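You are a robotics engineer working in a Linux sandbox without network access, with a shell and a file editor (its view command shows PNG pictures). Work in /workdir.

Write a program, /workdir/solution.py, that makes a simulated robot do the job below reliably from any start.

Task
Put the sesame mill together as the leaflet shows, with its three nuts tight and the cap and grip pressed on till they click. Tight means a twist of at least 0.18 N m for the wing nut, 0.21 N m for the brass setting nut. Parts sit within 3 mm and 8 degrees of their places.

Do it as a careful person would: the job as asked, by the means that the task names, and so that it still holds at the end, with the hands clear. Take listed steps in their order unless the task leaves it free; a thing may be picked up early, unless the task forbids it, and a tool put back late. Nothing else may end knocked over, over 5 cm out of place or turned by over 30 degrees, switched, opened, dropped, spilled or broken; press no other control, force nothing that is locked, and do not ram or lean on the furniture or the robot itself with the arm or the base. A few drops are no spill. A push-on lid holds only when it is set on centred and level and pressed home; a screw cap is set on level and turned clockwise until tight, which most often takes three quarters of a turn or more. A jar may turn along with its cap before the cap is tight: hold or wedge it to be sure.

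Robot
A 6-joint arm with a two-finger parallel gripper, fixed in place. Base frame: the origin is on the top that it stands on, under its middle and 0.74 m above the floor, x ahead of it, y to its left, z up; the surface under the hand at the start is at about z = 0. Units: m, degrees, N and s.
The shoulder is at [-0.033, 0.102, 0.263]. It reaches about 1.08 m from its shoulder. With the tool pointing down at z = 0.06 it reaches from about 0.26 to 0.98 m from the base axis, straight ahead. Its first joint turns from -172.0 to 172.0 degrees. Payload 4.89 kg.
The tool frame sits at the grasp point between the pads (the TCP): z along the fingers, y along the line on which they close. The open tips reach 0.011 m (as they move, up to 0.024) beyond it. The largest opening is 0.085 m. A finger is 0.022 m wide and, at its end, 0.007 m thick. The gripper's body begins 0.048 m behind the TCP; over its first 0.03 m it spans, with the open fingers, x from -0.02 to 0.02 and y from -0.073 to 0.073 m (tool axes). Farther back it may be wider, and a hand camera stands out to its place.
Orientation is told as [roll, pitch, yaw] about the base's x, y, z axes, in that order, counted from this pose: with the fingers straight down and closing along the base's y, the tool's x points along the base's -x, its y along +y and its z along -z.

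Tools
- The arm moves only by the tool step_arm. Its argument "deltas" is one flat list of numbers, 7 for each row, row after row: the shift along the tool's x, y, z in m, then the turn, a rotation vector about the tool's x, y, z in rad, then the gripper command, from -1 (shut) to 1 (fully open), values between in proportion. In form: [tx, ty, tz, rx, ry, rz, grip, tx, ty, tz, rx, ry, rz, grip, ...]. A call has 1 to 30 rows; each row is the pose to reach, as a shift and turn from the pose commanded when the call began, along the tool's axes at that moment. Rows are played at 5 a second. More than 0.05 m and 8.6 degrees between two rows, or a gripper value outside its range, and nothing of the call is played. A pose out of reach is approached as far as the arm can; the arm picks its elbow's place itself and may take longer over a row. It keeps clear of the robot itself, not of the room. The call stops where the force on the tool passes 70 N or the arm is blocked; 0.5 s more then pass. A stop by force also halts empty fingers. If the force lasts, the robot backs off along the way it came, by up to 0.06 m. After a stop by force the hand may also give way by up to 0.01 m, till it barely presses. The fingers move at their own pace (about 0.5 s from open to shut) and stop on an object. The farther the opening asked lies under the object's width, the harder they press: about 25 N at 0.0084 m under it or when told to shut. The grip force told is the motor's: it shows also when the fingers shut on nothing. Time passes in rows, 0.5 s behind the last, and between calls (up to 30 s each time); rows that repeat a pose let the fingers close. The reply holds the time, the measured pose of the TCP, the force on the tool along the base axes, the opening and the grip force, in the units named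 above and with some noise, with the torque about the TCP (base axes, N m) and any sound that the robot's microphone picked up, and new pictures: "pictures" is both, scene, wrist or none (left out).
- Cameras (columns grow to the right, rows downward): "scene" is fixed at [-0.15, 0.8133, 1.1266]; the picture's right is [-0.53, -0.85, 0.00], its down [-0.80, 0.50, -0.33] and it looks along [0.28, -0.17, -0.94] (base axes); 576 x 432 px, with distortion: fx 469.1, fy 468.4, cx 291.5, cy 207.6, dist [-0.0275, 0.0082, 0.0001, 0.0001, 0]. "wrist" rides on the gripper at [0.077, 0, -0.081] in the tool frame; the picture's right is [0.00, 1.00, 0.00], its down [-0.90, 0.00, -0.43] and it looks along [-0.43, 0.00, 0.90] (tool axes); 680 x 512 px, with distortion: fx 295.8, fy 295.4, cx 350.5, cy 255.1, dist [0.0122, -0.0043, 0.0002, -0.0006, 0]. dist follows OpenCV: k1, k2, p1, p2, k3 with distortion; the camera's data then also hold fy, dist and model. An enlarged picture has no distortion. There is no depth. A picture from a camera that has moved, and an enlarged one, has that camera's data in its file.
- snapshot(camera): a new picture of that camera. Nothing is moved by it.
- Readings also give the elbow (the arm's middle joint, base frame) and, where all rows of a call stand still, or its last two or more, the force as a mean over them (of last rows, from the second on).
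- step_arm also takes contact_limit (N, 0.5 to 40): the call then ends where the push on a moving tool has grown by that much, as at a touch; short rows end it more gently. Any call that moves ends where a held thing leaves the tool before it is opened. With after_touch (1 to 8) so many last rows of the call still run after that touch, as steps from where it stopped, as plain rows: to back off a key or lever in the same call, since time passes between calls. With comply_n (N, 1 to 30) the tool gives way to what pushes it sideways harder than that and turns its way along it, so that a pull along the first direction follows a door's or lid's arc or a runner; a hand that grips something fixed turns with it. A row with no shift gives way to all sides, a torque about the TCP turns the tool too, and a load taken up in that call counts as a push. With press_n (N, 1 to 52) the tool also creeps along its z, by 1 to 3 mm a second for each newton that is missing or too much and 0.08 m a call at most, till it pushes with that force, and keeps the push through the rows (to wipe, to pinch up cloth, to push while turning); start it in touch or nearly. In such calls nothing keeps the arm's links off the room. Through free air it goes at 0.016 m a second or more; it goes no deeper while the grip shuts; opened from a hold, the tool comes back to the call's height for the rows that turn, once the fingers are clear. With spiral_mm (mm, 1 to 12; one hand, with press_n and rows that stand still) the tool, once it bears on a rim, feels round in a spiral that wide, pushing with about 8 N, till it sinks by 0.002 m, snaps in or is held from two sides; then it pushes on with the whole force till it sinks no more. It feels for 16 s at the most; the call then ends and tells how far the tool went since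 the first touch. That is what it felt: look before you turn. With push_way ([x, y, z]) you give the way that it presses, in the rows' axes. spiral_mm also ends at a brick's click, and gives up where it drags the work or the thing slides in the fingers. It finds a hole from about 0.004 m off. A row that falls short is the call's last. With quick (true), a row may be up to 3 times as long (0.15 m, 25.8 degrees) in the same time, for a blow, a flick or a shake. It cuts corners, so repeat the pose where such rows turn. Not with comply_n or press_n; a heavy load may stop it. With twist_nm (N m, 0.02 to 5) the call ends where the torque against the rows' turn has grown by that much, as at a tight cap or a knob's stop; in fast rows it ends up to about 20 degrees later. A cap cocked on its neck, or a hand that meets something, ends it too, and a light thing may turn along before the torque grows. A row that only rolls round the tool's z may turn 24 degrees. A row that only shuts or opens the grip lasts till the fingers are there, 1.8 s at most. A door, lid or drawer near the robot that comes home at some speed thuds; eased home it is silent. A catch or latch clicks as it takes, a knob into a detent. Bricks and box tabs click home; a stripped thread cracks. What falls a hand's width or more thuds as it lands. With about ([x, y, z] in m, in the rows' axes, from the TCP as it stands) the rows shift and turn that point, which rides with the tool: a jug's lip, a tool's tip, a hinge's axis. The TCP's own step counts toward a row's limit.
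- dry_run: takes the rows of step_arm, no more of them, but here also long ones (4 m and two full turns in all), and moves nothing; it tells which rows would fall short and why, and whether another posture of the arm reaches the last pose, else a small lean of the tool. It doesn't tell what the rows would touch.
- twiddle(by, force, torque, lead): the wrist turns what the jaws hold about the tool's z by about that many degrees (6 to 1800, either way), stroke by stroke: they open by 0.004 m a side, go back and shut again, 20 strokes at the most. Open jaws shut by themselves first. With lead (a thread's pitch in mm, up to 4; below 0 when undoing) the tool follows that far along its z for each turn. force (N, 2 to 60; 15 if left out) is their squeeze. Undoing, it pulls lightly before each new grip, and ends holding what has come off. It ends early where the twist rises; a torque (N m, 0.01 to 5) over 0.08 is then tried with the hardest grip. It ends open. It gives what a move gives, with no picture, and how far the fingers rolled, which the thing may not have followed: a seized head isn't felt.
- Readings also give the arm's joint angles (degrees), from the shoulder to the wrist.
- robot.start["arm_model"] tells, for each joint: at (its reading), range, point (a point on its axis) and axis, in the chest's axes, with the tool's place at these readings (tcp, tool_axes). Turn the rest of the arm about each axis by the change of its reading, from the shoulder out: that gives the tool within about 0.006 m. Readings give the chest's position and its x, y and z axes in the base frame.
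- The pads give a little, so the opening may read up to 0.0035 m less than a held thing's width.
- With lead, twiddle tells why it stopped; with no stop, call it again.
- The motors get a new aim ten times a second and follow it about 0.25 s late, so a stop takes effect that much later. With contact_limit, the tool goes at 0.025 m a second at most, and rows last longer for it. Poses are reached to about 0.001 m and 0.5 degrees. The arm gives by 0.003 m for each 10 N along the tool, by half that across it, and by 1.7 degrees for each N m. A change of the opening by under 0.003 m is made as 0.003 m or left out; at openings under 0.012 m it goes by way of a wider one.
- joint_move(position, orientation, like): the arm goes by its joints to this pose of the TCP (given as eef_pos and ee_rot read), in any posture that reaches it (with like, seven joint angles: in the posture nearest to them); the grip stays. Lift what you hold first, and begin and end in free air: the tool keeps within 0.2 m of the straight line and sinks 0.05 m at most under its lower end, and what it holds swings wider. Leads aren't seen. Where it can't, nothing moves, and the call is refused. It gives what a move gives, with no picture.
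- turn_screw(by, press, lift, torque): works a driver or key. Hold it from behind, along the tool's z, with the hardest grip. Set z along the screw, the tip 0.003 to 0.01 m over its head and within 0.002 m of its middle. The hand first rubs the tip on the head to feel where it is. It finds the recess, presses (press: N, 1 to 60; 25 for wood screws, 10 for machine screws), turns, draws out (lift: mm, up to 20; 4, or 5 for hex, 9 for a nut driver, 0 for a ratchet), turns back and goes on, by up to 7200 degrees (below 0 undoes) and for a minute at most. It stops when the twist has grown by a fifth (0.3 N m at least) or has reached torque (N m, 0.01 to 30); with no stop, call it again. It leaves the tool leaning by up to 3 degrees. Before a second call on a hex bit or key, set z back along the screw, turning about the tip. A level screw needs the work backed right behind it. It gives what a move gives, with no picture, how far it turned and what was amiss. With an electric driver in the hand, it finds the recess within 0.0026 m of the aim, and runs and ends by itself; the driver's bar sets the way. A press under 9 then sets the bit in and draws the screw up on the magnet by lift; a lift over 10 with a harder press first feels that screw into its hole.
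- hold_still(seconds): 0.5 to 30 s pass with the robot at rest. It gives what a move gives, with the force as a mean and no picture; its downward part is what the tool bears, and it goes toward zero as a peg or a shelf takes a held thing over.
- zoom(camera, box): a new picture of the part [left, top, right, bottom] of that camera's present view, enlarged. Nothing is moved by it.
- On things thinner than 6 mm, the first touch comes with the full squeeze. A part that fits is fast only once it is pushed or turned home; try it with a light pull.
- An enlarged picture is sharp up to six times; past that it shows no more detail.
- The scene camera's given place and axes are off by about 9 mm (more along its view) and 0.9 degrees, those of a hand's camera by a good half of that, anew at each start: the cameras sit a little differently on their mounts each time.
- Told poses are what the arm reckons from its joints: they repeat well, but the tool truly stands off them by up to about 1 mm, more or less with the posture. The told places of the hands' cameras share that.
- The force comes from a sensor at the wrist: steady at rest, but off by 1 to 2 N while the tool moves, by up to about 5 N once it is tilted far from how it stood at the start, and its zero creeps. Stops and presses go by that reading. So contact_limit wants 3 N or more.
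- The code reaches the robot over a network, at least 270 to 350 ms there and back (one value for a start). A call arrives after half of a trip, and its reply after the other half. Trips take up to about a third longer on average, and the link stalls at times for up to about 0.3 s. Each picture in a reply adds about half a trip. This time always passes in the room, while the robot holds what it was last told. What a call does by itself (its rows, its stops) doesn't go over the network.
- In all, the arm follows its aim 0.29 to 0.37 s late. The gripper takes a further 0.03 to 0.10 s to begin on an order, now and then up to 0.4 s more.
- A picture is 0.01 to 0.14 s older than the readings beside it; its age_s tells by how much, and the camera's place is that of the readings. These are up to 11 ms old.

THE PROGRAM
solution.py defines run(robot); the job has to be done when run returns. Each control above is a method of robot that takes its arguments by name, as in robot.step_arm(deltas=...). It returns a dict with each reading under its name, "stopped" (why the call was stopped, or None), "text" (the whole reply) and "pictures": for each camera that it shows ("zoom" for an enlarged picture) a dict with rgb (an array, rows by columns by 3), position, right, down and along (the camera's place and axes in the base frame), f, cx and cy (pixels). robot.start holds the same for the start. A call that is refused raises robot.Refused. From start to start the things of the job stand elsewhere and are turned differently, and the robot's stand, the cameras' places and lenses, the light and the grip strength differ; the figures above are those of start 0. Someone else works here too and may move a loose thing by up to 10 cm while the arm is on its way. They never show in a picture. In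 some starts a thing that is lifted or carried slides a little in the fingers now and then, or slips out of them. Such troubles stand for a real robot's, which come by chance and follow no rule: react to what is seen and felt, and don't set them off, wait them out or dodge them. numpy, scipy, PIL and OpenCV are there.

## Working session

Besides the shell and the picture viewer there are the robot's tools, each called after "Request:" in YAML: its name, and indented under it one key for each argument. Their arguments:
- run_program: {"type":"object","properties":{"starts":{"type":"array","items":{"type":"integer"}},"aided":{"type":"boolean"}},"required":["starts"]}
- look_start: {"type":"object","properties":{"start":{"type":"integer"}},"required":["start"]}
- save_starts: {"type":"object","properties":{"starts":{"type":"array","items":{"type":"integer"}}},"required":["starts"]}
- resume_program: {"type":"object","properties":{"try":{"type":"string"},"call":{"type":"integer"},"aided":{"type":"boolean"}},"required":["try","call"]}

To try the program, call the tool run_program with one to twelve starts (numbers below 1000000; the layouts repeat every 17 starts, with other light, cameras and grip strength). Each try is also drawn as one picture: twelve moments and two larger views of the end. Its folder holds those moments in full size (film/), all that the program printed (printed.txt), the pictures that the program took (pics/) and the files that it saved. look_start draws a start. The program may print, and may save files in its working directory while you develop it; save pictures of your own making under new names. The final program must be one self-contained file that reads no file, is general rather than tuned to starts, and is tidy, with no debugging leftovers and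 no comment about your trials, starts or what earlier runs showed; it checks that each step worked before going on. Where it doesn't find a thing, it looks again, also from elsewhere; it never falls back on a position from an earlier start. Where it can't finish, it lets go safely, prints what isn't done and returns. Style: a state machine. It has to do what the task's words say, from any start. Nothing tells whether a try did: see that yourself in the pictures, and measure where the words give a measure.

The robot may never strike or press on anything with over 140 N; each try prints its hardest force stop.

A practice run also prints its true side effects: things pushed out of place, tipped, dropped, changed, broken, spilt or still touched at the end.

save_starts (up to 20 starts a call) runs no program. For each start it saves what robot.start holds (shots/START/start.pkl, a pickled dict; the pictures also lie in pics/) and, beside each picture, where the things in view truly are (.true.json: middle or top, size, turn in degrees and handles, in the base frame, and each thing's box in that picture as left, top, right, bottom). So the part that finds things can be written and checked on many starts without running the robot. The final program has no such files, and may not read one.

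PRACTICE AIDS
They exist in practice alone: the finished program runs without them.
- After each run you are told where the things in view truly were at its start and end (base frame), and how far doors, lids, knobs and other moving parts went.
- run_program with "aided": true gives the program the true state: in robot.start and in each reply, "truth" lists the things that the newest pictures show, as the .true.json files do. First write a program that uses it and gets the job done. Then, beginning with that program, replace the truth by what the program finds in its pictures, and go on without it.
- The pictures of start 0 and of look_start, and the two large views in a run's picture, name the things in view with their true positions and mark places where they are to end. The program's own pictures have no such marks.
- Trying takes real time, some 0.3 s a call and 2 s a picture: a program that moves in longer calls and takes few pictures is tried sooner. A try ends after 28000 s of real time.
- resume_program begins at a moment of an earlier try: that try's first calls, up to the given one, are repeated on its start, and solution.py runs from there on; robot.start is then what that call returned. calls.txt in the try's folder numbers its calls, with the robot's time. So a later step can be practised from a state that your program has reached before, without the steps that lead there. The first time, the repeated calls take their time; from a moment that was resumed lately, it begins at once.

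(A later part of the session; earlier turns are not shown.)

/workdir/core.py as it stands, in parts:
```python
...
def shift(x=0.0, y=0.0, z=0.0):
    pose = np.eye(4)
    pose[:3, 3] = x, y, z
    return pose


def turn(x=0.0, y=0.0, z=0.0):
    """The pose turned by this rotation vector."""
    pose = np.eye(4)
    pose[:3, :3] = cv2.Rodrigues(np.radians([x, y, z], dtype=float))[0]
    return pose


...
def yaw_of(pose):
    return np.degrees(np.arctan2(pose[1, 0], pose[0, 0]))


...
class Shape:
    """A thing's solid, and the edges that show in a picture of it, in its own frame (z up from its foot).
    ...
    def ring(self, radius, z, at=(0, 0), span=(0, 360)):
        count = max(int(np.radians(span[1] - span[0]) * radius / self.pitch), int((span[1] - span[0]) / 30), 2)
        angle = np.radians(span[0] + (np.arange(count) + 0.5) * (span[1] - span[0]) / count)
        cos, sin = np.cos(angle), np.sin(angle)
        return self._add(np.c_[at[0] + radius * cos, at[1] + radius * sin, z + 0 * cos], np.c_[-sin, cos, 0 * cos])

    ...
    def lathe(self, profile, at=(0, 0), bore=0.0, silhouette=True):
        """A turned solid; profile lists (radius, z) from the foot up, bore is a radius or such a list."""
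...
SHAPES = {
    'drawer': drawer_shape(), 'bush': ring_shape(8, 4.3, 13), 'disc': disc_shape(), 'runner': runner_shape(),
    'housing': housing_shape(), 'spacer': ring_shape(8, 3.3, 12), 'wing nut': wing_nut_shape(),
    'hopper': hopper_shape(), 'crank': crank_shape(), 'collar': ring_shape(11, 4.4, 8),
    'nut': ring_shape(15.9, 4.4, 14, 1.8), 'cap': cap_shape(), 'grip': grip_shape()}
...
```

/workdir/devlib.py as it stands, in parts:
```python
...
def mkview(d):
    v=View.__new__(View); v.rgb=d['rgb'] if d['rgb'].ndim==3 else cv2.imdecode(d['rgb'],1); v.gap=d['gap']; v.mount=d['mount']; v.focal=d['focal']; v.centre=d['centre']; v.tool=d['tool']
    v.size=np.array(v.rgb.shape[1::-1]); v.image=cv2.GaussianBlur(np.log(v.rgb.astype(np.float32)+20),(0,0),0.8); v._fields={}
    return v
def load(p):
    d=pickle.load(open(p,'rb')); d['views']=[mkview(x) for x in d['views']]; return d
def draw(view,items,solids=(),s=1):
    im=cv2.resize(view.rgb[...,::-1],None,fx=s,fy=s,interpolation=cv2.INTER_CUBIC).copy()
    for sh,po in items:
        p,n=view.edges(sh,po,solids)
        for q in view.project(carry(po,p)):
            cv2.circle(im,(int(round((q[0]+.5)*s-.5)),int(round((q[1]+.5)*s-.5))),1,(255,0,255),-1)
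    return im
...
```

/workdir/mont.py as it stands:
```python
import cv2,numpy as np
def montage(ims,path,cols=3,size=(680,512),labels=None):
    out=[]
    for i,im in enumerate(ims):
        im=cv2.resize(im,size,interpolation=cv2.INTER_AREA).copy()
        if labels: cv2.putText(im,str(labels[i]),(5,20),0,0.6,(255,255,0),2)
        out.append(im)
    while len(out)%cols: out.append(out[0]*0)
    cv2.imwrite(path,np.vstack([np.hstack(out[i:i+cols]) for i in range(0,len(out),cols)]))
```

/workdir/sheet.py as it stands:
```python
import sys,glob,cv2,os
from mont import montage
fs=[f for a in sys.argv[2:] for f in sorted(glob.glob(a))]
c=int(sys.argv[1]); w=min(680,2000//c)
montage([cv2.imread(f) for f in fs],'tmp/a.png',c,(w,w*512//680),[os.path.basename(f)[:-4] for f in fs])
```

```bash
cd /workdir; cut -c1-260 runs/023_start2/log.txt | grep -v STATE | head -110; python3 sheet.py 5 'runs/023_start2/d*seated*.jpg'
```

```text
36   found housing 1.15/0.91[288. 927.] 0.13/0.32[269. 923.]
36   found drawer 1.31/0.84[230. 454.] 1.19/0.82[230. 454.]
36   found hopper 1.25/0.93[277. 757.] 0.07/0.25[278. 763.]
36   found runner 0.55/0.84[151. 808.] 0.25/0.60[ 84. 934.]
36   found crank 0.81/0.71[287. 363.]
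36   found lower disc 0.57/0.82[ 84. 933.]
36   found crank grip 0.41/0.81[145. 375.]
36   found brass setting nut 0.73/0.84[ 88. 484.]
36   found first wing nut 0.63/0.87[ 96. 408.] 0.50/0.74[191. 369.]
36   found second wing nut 0.50/0.74[191. 369.] 0.24/0.42[196. 196.]
36   found blue collar 0.84/0.94[ 72. 358.]
36   found axle cap 0.59/0.85[229. 330.]
36   found brass bush 0.59/0.78[142. 676.] 0.56/0.70[325. 238.]
36   found first spacer 0.70/0.79[326. 238.] 0.68/0.78[195. 196.]
36   found second spacer 0.68/0.78[195. 196.] 0.11/0.34[177. 827.]
40   confirm drawer [-0.31  0.15  0.  ] 0.61 | est [217.3 453.3  17. ] true [218 453  17] t0 y-87.0 z[0.0, 0.034]
45   inspect drawer [-0.2   0.09  0.38  0.2   0.64] 0.51 | est [132.1 599.7  45.4] true [133 600  45] t0 y-90.0 z[0.028, 0.062]
59   seated drawer [ 1.87  0.07 -0.   -0.3 ] 0.79 | est [240.3 600.3  25. ] true [239 600  25] t0 y-90.0 z[0.008, 0.042]
63   confirm brass bush [ 0.11  0.67 -0.  ] 0.86 | est [141.8 676.2   6.5] true [142 675   7] t0 y-103.0 z[0.0, 0.013]
68   inspect brass bush [-0.04  0.11 -0.07 -0.75 -0.  ] 0.87 | est [250.4 600.2 179.9] true [250 600 180] t0 y167.0 z[0.173, 0.186]
75   seated brass bush [-0.    0.39 -0.04 -0.  ] 0.86 | est [250.4 600.6  60.5] true [250 600  61] t0 y167.0 z[0.054, 0.067]
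78   confirm lower disc [ 1.02 -0.08 -0.  ] 0.91 | est [ 85.2 933.3   5.9] true [ 85 933   6] t0 y-67.0 z[0.0, 0.012]
84   inspect lower disc [-0.41  0.25 -0.15  0.21 -0.29] 0.93 | est [250.5 600.4 179.4] true [251 600 179] t0 y90.0 z[0.173, 0.185]
91   seated lower disc [ 0.    0.32  0.28 -0.14] 0.86 | est [250.5 600.5  60.2] true [251 600  60] t0 y90.0 z[0.054, 0.066]
95   confirm runner [0.18 0.   0.  ] 0.72 | est [151.4 808.4  33.5] true [152 808  33] t0 y-60.0 z[0.0, 0.067]
100   inspect runner [0.25 0.11 0.05 0.58 0.13] 0.71 | est [250.7 600.3 207.4] true [251 600 207] t0 y-90.0 z[0.174, 0.241]
107   seated runner [-0.24 -0.12  0.71  0.1 ] 0.75 | est [250.2 600.1 101.2] true [251 600 100] t0 y-90.0 z[0.067, 0.134]
111   confirm housing [ 0.73 -0.42  0.  ] 0.8 | est [288.9 926.2  22. ] true [289 926  22] t0 y-71.0 z[0.0, 0.044]
112     > step_arm the forearm leant on something, up to 4 N
117   inspect housing [-0.2  -0.12  0.04  0.19 -0.56] 0.71 | est [250.4 600.1 195.4] true [251 600 195] t0 y89.0 z[0.172, 0.217]
124   seated housing [ 0.07 -0.17  0.94 -0.33] 0.63 | est [250.5 600.   76.9] true [251 600  76] t0 y90.0 z[0.054, 0.098]
128   confirm first spacer [-0.2   0.66  0.  ] 0.73 | est [325.4 238.3   6. ] true [194 196   6] t0 y-107.0 z[0.0, 0.012] [325 238   6] t0 y-88.0 z[0.0, 0.012]
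133   inspect first spacer [ 0.36  0.17 -0.03  0.35  0.  ] 0.84 | est [250.7 536.5 101. ] true [194 196   6] t0 y-107.0 z[0.0, 0.012] [251 536 101] t0 y-13.0 z[0.095, 0.107]
140   seated first spacer [-0.01  0.14  0.72 -0.  ] 0.7 | est [250.6 536.3  68.7] true [194 196   6] t0 y-107.0 z[0.0, 0.012] [251 536  68] t0 y-13.0 z[0.062, 0.074]
143   confirm second spacer [-0.63  0.27  0.  ] 0.65 | est [194.4 196.1   6. ] true [194 196   6] t0 y-107.0 z[0.0, 0.012] [251 536  68] t0 y-13.0 z[0.062, 0.074]
149   inspect second spacer [ 0.17  0.15 -0.01 -0.39 -0.  ] 0.79 | est [250.  664.5 100.7] true [250 665 101] t0 y13.0 z[0.095, 0.107] [251 536  68] t0 y-13.0 z[0.062, 0.074]
156   seated second spacer [-0.02  0.29  0.46  0.  ] 0.75 | est [250.2 664.5  68.5] true [250 664  68] t0 y13.0 z[0.062, 0.074] [251 536  68] t0 y-13.0 z[0.062, 0.074]
159   confirm first wing nut [-0.03  0.1   0.  ] 0.78 | est [ 96.4 408.4   9.5] true [191 369  10] t0 y-111.0 z[0.0, 0.019] [ 96 408  10] t0 y-69.0 z[0.0, 0.019]
164   inspect first wing nut [ 0.65  0.21 -0.11  0.28  0.07] 0.9 | est [250.6 536.4 104.1] true [191 369  10] t0 y-111.0 z[0.0, 0.019] [251 536 104] t0 y-118.0 z[0.095, 0.114]
171   seated first wing nut [ 0.01  0.08  5.81 61.1 ] 0.75 | est [250.6 536.3  89.3] true [191 369  10] t0 y-111.0 z[0.0, 0.019] [250 536  89] t0 y-118.0 z[0.08, 0.099]
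256   tighten first wing nut 11 74.0 [0.15 0.12 0.2  0.2  0.2  0.19 0.14 0.18 0.11 0.12 0.11 0.08 0.07 0.06 0.05 0.03 0.11 0.27 0.31 0.35] 13.6
260   seated first wing nut [ 0.02  0.2   0.26 44.09] 0.71 | est [250.7 536.4  83.8] true [191 369  10] t0 y-111.0 z[0.0, 0.019] [250 536  83] t0 y-136.0 z[0.074, 0.093]
263   confirm second wing nut [ 0.07 -0.06  0.  ] 0.72 | est [190.7 369.    9.5] true [191 369  10] t0 y-111.0 z[0.0, 0.019] [250 536  83] t0 y-136.0 z[0.074, 0.093]
268   inspect second wing nut [ 0.67  0.14 -0.09 -0.13  0.11] 0.88 | est [250.4 664.9 104.7] true [250 664 105] t0 y-121.0 z[0.095, 0.114] [250 536  83] t0 y-136.0 z[0.074, 0.093]
276   seated second wing nut [ 0.01 -0.03  6.47 58.77] 0.78 | est [250.3 664.2  90. ] true [250 664  89] t0 y-121.0 z[0.08, 0.099] [250 536  83] t0 y-136.0 z[0.074, 0.093]
352   tighten second wing nut 12 74.4 [0.13 0.16 0.17 0.22 0.26 0.27 0.33] 13.6
357   seated second wing nut [ 0.03 -0.02  0.83 44.15] 0.77 | est [250.3 664.2  84.3] true [250 664  83] t0 y-136.0 z[0.074, 0.093] [250 536  83] t0 y-136.0 z[0.074, 0.093]
360   confirm hopper [0.13 0.37 0.01] 0.77 | est [277.2 756.9  16. ] true [277 756  16] t0 y-90.0 z[0.0, 0.032]
365   inspect hopper [0.59 0.65 0.08 0.97 0.  ] 0.85 | est [250.4 600.8 188.7] true [250 600 189] t1 y-90.0 z[0.172, 0.206]
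372   seated hopper [ 0.03  0.11  0.52 -0.  ] 0.89 | est [250.5 600.3 102.5] true [251 600 102] t0 y-90.0 z[0.086, 0.118]
375   confirm crank [-0.58  0.99 -0.  ] 0.65 | est [296.5 331.3  12. ] true [297 331  12] t0 y-74.0 z[0.0, 0.024]
380   inspect crank [-0.45  0.12  0.34  1.64 -0.2 ] 0.73 | est [250.5 565.9 187. ] true [250 565 186] t0 y-90.0 z[0.174, 0.198]
383     > step_arm the tool went since the first touch: [0.0003, -0.0014, -0.0117]
383     > step_arm stopped in row 2: it sank and bears again, or is held from two sides; the commanded pose is now the measured one
383   spiral crank -0.1 ['the tool went since the first touch: [0.0003, -0.0014, -0.0117]', 'stopped in row 2: it sank and bears again, or is held from two sides; the commanded pose is now the measured one']
389   seated crank [-0.08 -0.03  1.61 -5.57] 0.64 | est [247.2 566.1 135.6] true [251 565 132] t4 y-90.0 z[0.117, 0.148]
393   confirm blue collar [-0.16  0.43  0.  ] 0.74 | est [ 71.9 358.3   4. ] true [ 72 358   4] t0 y-103.0 z[0.0, 0.008]
398   inspect blue collar [ 0.5   0.17 -0.02  0.51  0.  ] 0.82 | est [250.9 600.7 177.4] true [251 600 177] t0 y-103.0 z[0.173, 0.181]
405   seated blue collar [-0.01  0.23  1.51  0.  ] 0.76 | est [250.4 600.4 139.5] true [250 600 139] t4 y-100.0 z[0.134, 0.144]
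408   confirm brass setting nut [0.38 0.39 0.  ] 0.75 | est [ 88.5 483.9   7. ] true [ 88 484   7] t0 y-102.0 z[0.0, 0.014]
413   inspect brass setting nut [ 0.22  0.01  0.04 -0.16  0.  ] 0.72 | est [250.7 600.1 180.9] true [251 599 181] t0 y-117.0 z[0.174, 0.188]
420   seated brass setting nut [-0.04  0.22  8.13  0.  ] 0.67 | est [250.4 600.4 157.1] true [250 600 156] t0 y-117.0 z[0.149, 0.163]
470   tighten brass setting nut 7 142.8 [0.11 0.18 0.22 0.28 0.35] 31.3
474   seated brass setting nut [-0.04 -0.05  0.52  0.  ] 0.59 | est [250.4 600.2 149.5] true [250 600 149] t0 y-86.0 z[0.142, 0.156]
477   confirm axle cap [-0.17  0.67  0.  ] 0.94 | est [228.7 330.4   8. ] true [229 330   8] t0 y-99.0 z[0.0, 0.016]
482   inspect axle cap [ 0.21  0.16 -0.03  0.19  0.  ] 0.97 | est [250.3 600.5 181.1] true [250 600 181] t0 y-84.0 z[0.173, 0.189]
489   seated axle cap [ 0.02  0.33  2.08 -0.  ] 0.8 | est [250.5 600.5 170.1] true [250 600 169] t0 y-84.0 z[0.161, 0.177]
497     > step_arm heard: snap
497   press axle cap 20 1 175.7
500   seated axle cap [0.02 0.18 0.77 0.  ] 0.82 | est [250.5 600.4 168.8] true [250 600 168] t0 y-84.0 z[0.16, 0.176]
504   confirm crank grip [-0.41  0.35  0.  ] 0.81 | est [144.5 374.9  17. ] true [145 375  18] t0 y-77.0 z[0.0, 0.036]
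509   inspect crank grip [-0.01  0.19  0.18  0.3   0.  ] 0.78 | est [243.4 528.1 168.2] true [243 528 169] t0 y-77.0 z[0.151, 0.187]
513     > step_arm the tool went since the first touch: [0.0062, 0.0002, -0.013]
513     > step_arm heard: snap
513     > step_arm stopped in row 2: it sank and bears again, or is held from two sides; the commanded pose is now the measured one
513   spiral crank grip -2.2 ['the tool went since the first touch: [0.0062, 0.0002, -0.013]', 'heard: snap', 'stopped in row 2: it sank and bears again, or is held from two sides; the commanded pose is now the measured one']
519   seated crank grip [ 0.12 -0.17  3.58  0.  ] 0.56 | est [243.9 528.3 154.6] true [250 528 152] t0 y-76.0 z[0.134, 0.17]
533   press crank grip 52 0 169.6
536   seated crank grip [ 0.12 -0.01  3.8  -0.  ] 0.53 | est [243.9 528.5 154.8] true [251 528 152] t0 y-76.0 z[0.134, 0.17]
544   found crank grip 
546   seated crank grip [ 0.13 -0.04  3.76 -0.  ] 0.56 | est [243.9 528.5 154.8] true [251 528 152] t0 y-76.0 z[0.134, 0.17]
547   seated crank grip [ 0.13 -0.02  3.74 -0.  ] 0.55 | est [243.9 528.5 154.7] true [251 528 152] t0 y-76.0 z[0.134, 0.17]
555   found crank grip 
557   seated crank grip [ 0.12 -0.06  3.71 -0.  ] 0.54 | est [243.9 528.5 154.7] true [251 528 152] t0 y-76.0 z[0.134, 0.17]
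558   seated crank grip [ 0.14 -0.08  3.75 -0.  ] 0.59 | est [243.9 528.4 154.8] true [251 528 152] t0 y-76.0 z[0.134, 0.17]
566   found crank grip 
568   seated crank grip [ 0.09 -0.04  4.01 -0.  ] 0.53 | est [243.9 528.5 155. ] true [251 528 152] t0 y-76.0 z[0.134, 0.17]
569   seated crank grip [ 0.11 -0.06  4.06 -0.  ] 0.55 | est [243.9 528.5 155.1] true [251 528 152] t0 y-76.0 z[0.134, 0.17]
577   found crank grip 
579   seated crank grip [ 0.11 -0.06  3.77 -0.  ] 0.56 | est [243.9 528.5 154.8] true [251 528 152] t0 y-76.0 z[0.134, 0.17]
580   seated crank grip [ 0.14 -0.1   3.8  -0.  ] 0.54 | est [243.9 528.4 154.8] true [251 528 152] t0 y-76.0 z[0.134, 0.17]
588   found crank grip 
590   seated crank grip [ 0.12 -0.01  3.67 -0.  ] 0.59 | est [243.9 528.5 154.7] true [251 528 152] t0 y-76.0 z[0.134, 0.17]
591   seated crank grip [ 0.12 -0.03  3.68 -0.  ] 0.6 | est [243.9 528.5 154.7] true [251 528 152] t0 y-76.0 z[0.134, 0.17]
599   found crank grip 
601   seated crank grip [ 0.11 -0.02  3.54 -0.  ] 0.6 | est [243.9 528.5 154.5] true [251 528 152] t0 y-76.0 z[0.134, 0.17]
602   seated crank grip [ 0.12 -0.08  3.6  -0.  ] 0.6 | est [243.9 528.4 154.6] true [251 528 152] t0 y-76.0 z[0.134, 0.17]
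610   found crank grip 
612   seated crank grip [ 0.13 -0.07  3.83 -0.  ] 0.61 | est [243.9 528.4 154.8] true [251 528 152] t0 y-76.0 z[0.134, 0.17]
613   seated crank grip [ 0.12 -0.06  3.8  -0.  ] 0.58 | est [243.9 528.5 154.8] true [251 528 152] t0 y-76.0 z[0.134, 0.17]
621   found crank grip 
623   seated crank grip [ 0.12 -0.09  3.49 -0.  ] 0.64 | est [243.9 528.4 154.5] true [251 528 152] t0 y-76.0 z[0.134, 0.17]
624   seated crank grip [ 0.12 -0.11  3.49 -0.  ] 0.61 | est [243.9 528.4 154.5] true [251 528 152] t0 y-76.0 z[0.134, 0.17]
```

View /workdir/tmp/a.png

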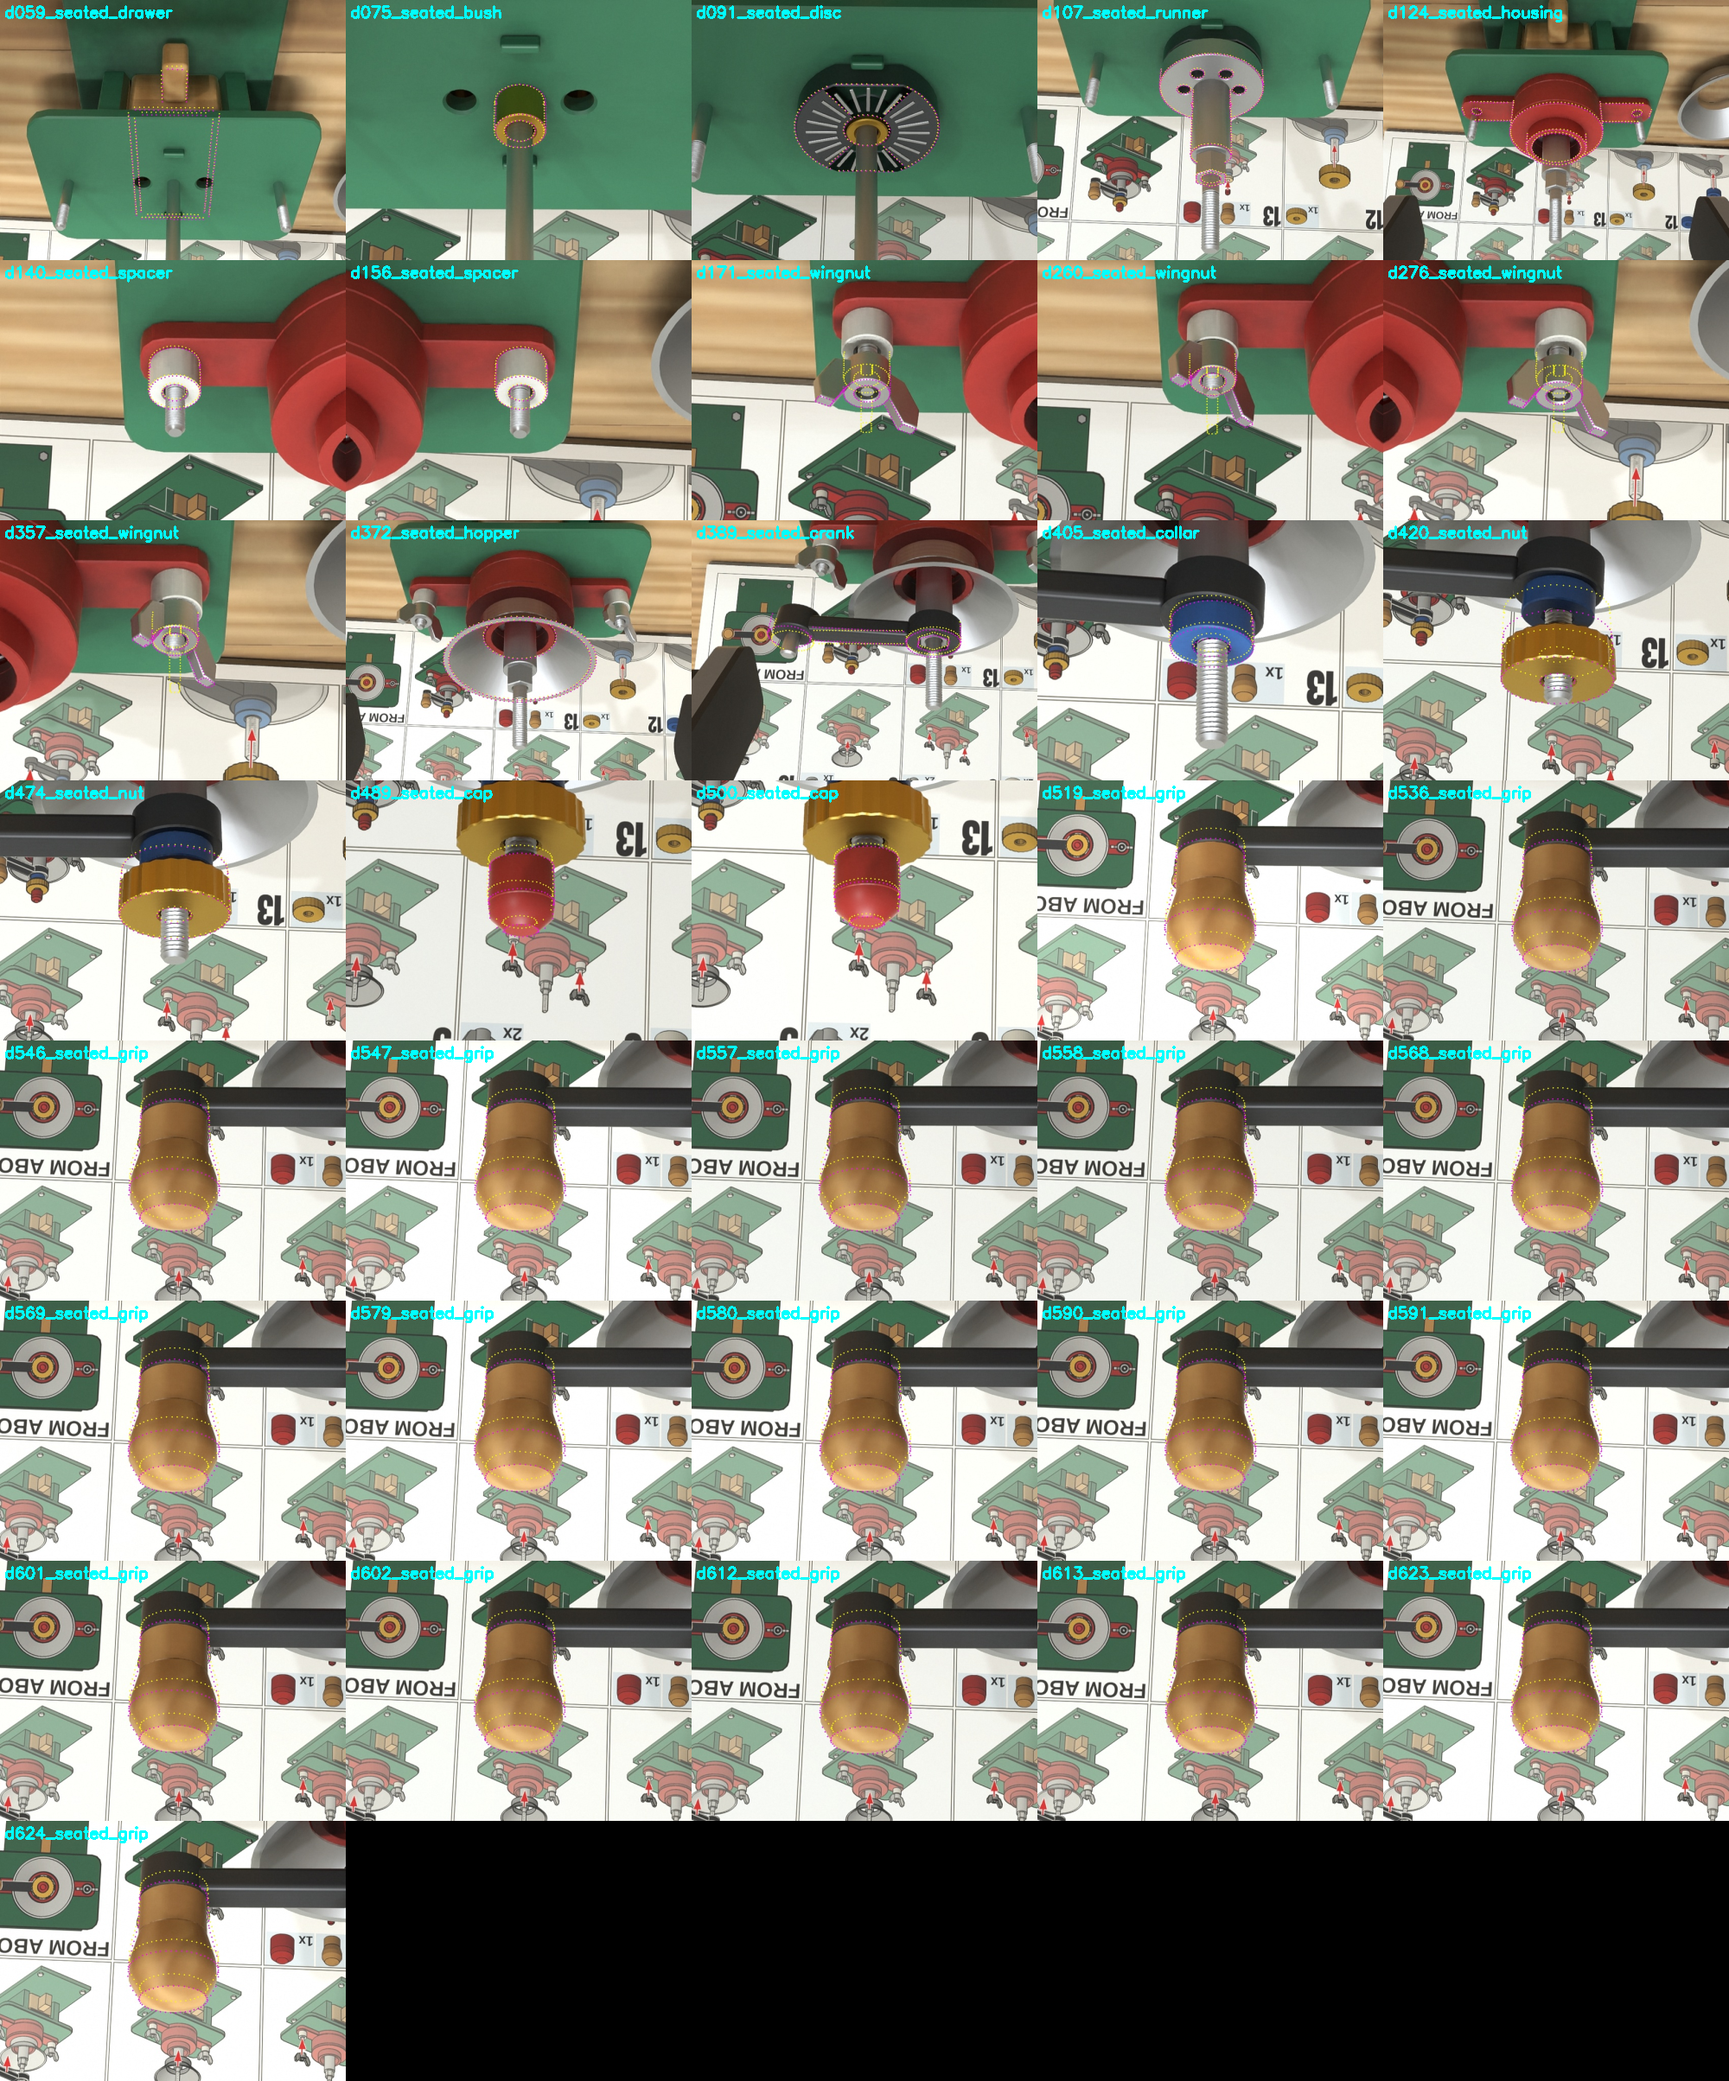

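```bash
cd /workdir; grep -A1 -E '^(110|112|113|114) ' runs/023_start2/replies.txt | cut -c1-700; grep -l 'leant' runs/*/replies.txt; python3 - <<'E'
import pickle
from devlib import *
d=pickle.load(open('runs/023_start2/st/107.pkl','rb')); print(d['bench']['leaflet'][:2,3],yaw_of(d['bench']['leaflet']))
s=pickle.load(open('shots/2/start.pkl','rb')); print(s['arm_model'])
E
```

```text
110 step_arm {'deltas': 20}
   time: 251.5 | eef_pos: [0.2977, 0.9177, 0.1127] | ee_rot: [0.1, 25.9, -40.8] | contact_force: [-0.6, -0.9, 0.0] | mean force: [-0.46, -0.74, 0.38] | torque: [0.13, -0.06, -0.06] | finger_gap: 0.0552 | gripper_force: 0.1 | joint angles: [61.0, 74.2, 0.0, 24.5, 104.3, 64.7, 103.1] | elbow: [0.252, 0.3609, 0.3789] | joints allow a turn about the tool's z of: [70.0, -270.0] | chest position: [-0.0, -0.0, 0.263] | chest axes: [[1.0, 0.0, 0.0], [0.0, 1.0, 0.0], [0.0, 0.0, 1.0]]
--
112 step_arm {'deltas': 10, 'contact_limit': 7}
   time: 255.9 | eef_pos: [0.2993, 0.9176, 0.0569] | ee_rot: [0.1, 25.9, -40.8] | contact_force: [-0.5, -0.9, 0.5] | mean force: [-0.61, -0.79, 0.23] | torque: [0.09, -0.07, -0.06] | finger_gap: 0.0552 | gripper_force: 0.1 | joint angles: [60.9, 77.6, 0.0, 25.5, 108.9, 64.7, 103.0] | elbow: [0.2561, 0.366, 0.354] | joints allow a turn about the tool's z of: [70.0, -270.0] | the forearm leant on something, up to 4 N | chest position: [-0.0, -0.0, 0.263] | chest axes: [[1.0, 0.0, 0.0], [0.0, 1.0, 0.0], [0.0, 0.0, 1.0]]
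113 step_arm {'deltas': 2}
   time: 258.1 | eef_pos: [0.2995, 0.9175, 0.0578] | ee_rot: [0.1, 26.0, -40.5] | contact_force: [-0.6, -0.8, 2.9] | mean force: [-0.63, -1.0, 2.12] | torque: [0.19, -0.17, -0.05] | finger_gap: 0.0437 | gripper_force: 26.6 | joint angles: [60.8, 77.7, 0.0, 25.3, 108.5, 64.6, 102.6] | elbow: [0.2561, 0.366, 0.354] | joints allow a turn about the tool's z of: [70.0, -270.0] | chest position: [-0.0, -0.0, 0.263] | chest axes: [[1.0, 0.0, 0.0], [0.0, 1.0, 0.0001], [0.0, -0.0001, 1.0]]
114 step_arm {'deltas': 4}
   time: 259.8 | eef_pos: [0.2988, 0.9175, 0.0731] | ee_rot: [0.1, 25.9, -40.5] | contact_force: [-0.6, -0.7, -2.2] | torque: [0.11, -0.06, -0.07] | finger_gap: 0.0437 | gripper_force: 27.2 | joint angles: [60.9, 76.6, 0.0, 25.2, 107.4, 64.7, 102.6] | elbow: [0.2551, 0.3651, 0.361] | joints allow a turn about the tool's z of: [70.0, -270.0] | chest position: [-0.0, -0.0, 0.263] | chest axes: [[1.0, 0.0, 0.0], [0.0, 1.0, -0.0001], [0.0, 0.0001, 1.0]]
runs/023_start2/replies.txt
[356.38 624.5 ] -3.838655037309844
{'at': [79.29, 12.45, 0.0, 93.08, 105.56, 90.01, 79.33], 'range': [[-170.0, 170.0], [-95.0, 112.0], [0.0, 0.0], [2.0, 164.0], [-66.0, 273.0], [-170.0, 170.0], [-175.0, 175.0]], 'point': [[0.06, 0.0, 0.0], [-0.0756, 0.0256, 0.0], [-0.0756, 0.0256, 0.0], [0.0701, 0.0913, 0.415], [0.1403, 0.4624, 0.3101], [0.0155, 0.486, 0.3101], [0.0342, 0.5843, 0.2101]], 'axis': [[0.0, 0.0, 1.0], [-0.9826, 0.1858, 0.0], [0.0, 0.0, 0.0], [-0.9826, 0.1858, 0.0], [0.9826, -0.1858, 0.0], [-0.1858, -0.9826, -0.0005], [0.0003, 0.0005, -1.0]], 'slides': [False, False, False, False, False, False, False], 'tcp': [0.0342, 0.5844, 0.0681], 'tool_axes': [[-1.0, 0.0006, -0.0003], [0.0006, 1.0, 0.0005], [0.0003, 0.0005, -1.0]]}
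```

```bash
cd /workdir; ls -l --time-style=full-iso runs/023_start2/st | awk '{print $7,$9}' | sort | sed -n '2p;3p;4p;20p;45p;52p;60p;$p'; ls -l --time-style=full-iso runs/023_start2/film.png | awk '{print $7}'; du -sh runs/023_start2; df -h /workdir | tail -1; python3 - <<'E'
from devlib import *
from mont import montage
ims=[]
for f,z in (('d474_seated_nut',142),('d536_seated_grip',134),('d500_seated_cap',160),('d389_seated_crank',122)):
    d=pickle.load(open('runs/023_start2/%s.pkl'%f,'rb')); v=mkview(d['view']); k=d['kind']
    st=pickle.load(open('runs/023_start2/st/107.pkl','rb')); M=st['bench']['mill']
    P=M@shift(0,-72*(k=='grip'),z)@turn(z=-90)
    sh={'nut':Shape(1.8).lathe([(10,0),(10,4)]).lathe([(15.9,4),(15.9,14)],bore=4.4).ring(15.7,13.9).ring(4.9,13.8).ring(15.8,4.1),
        'grip':Shape(1.5).lathe([(10.5,0),(10.5,11),(11,15),(13.5,24),(13.5,29),(9.5,36)]).ring(9.5,36).ring(10.4,.1)}.get(k,SHAPES[k])
    ims.append(draw(v,[(sh,P)]))
montage(ims,'tmp/a.png',2,(680,512),['']*4)
E
```

```text
22:34:35.506700809 0.pkl
22:34:59.503509192 18.pkl
22:35:33.633139704 36.pkl
22:38:34.260400698 124.pkl
22:50:48.073868602 405.pkl
22:54:27.599621569 487.pkl
22:56:25.490638032 536.pkl
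22:57:59.375165373 624.pkl
00:00:00.000000000
92M	runs/023_start2
/dev/vda        252G  2.1G   80G   3% /
```

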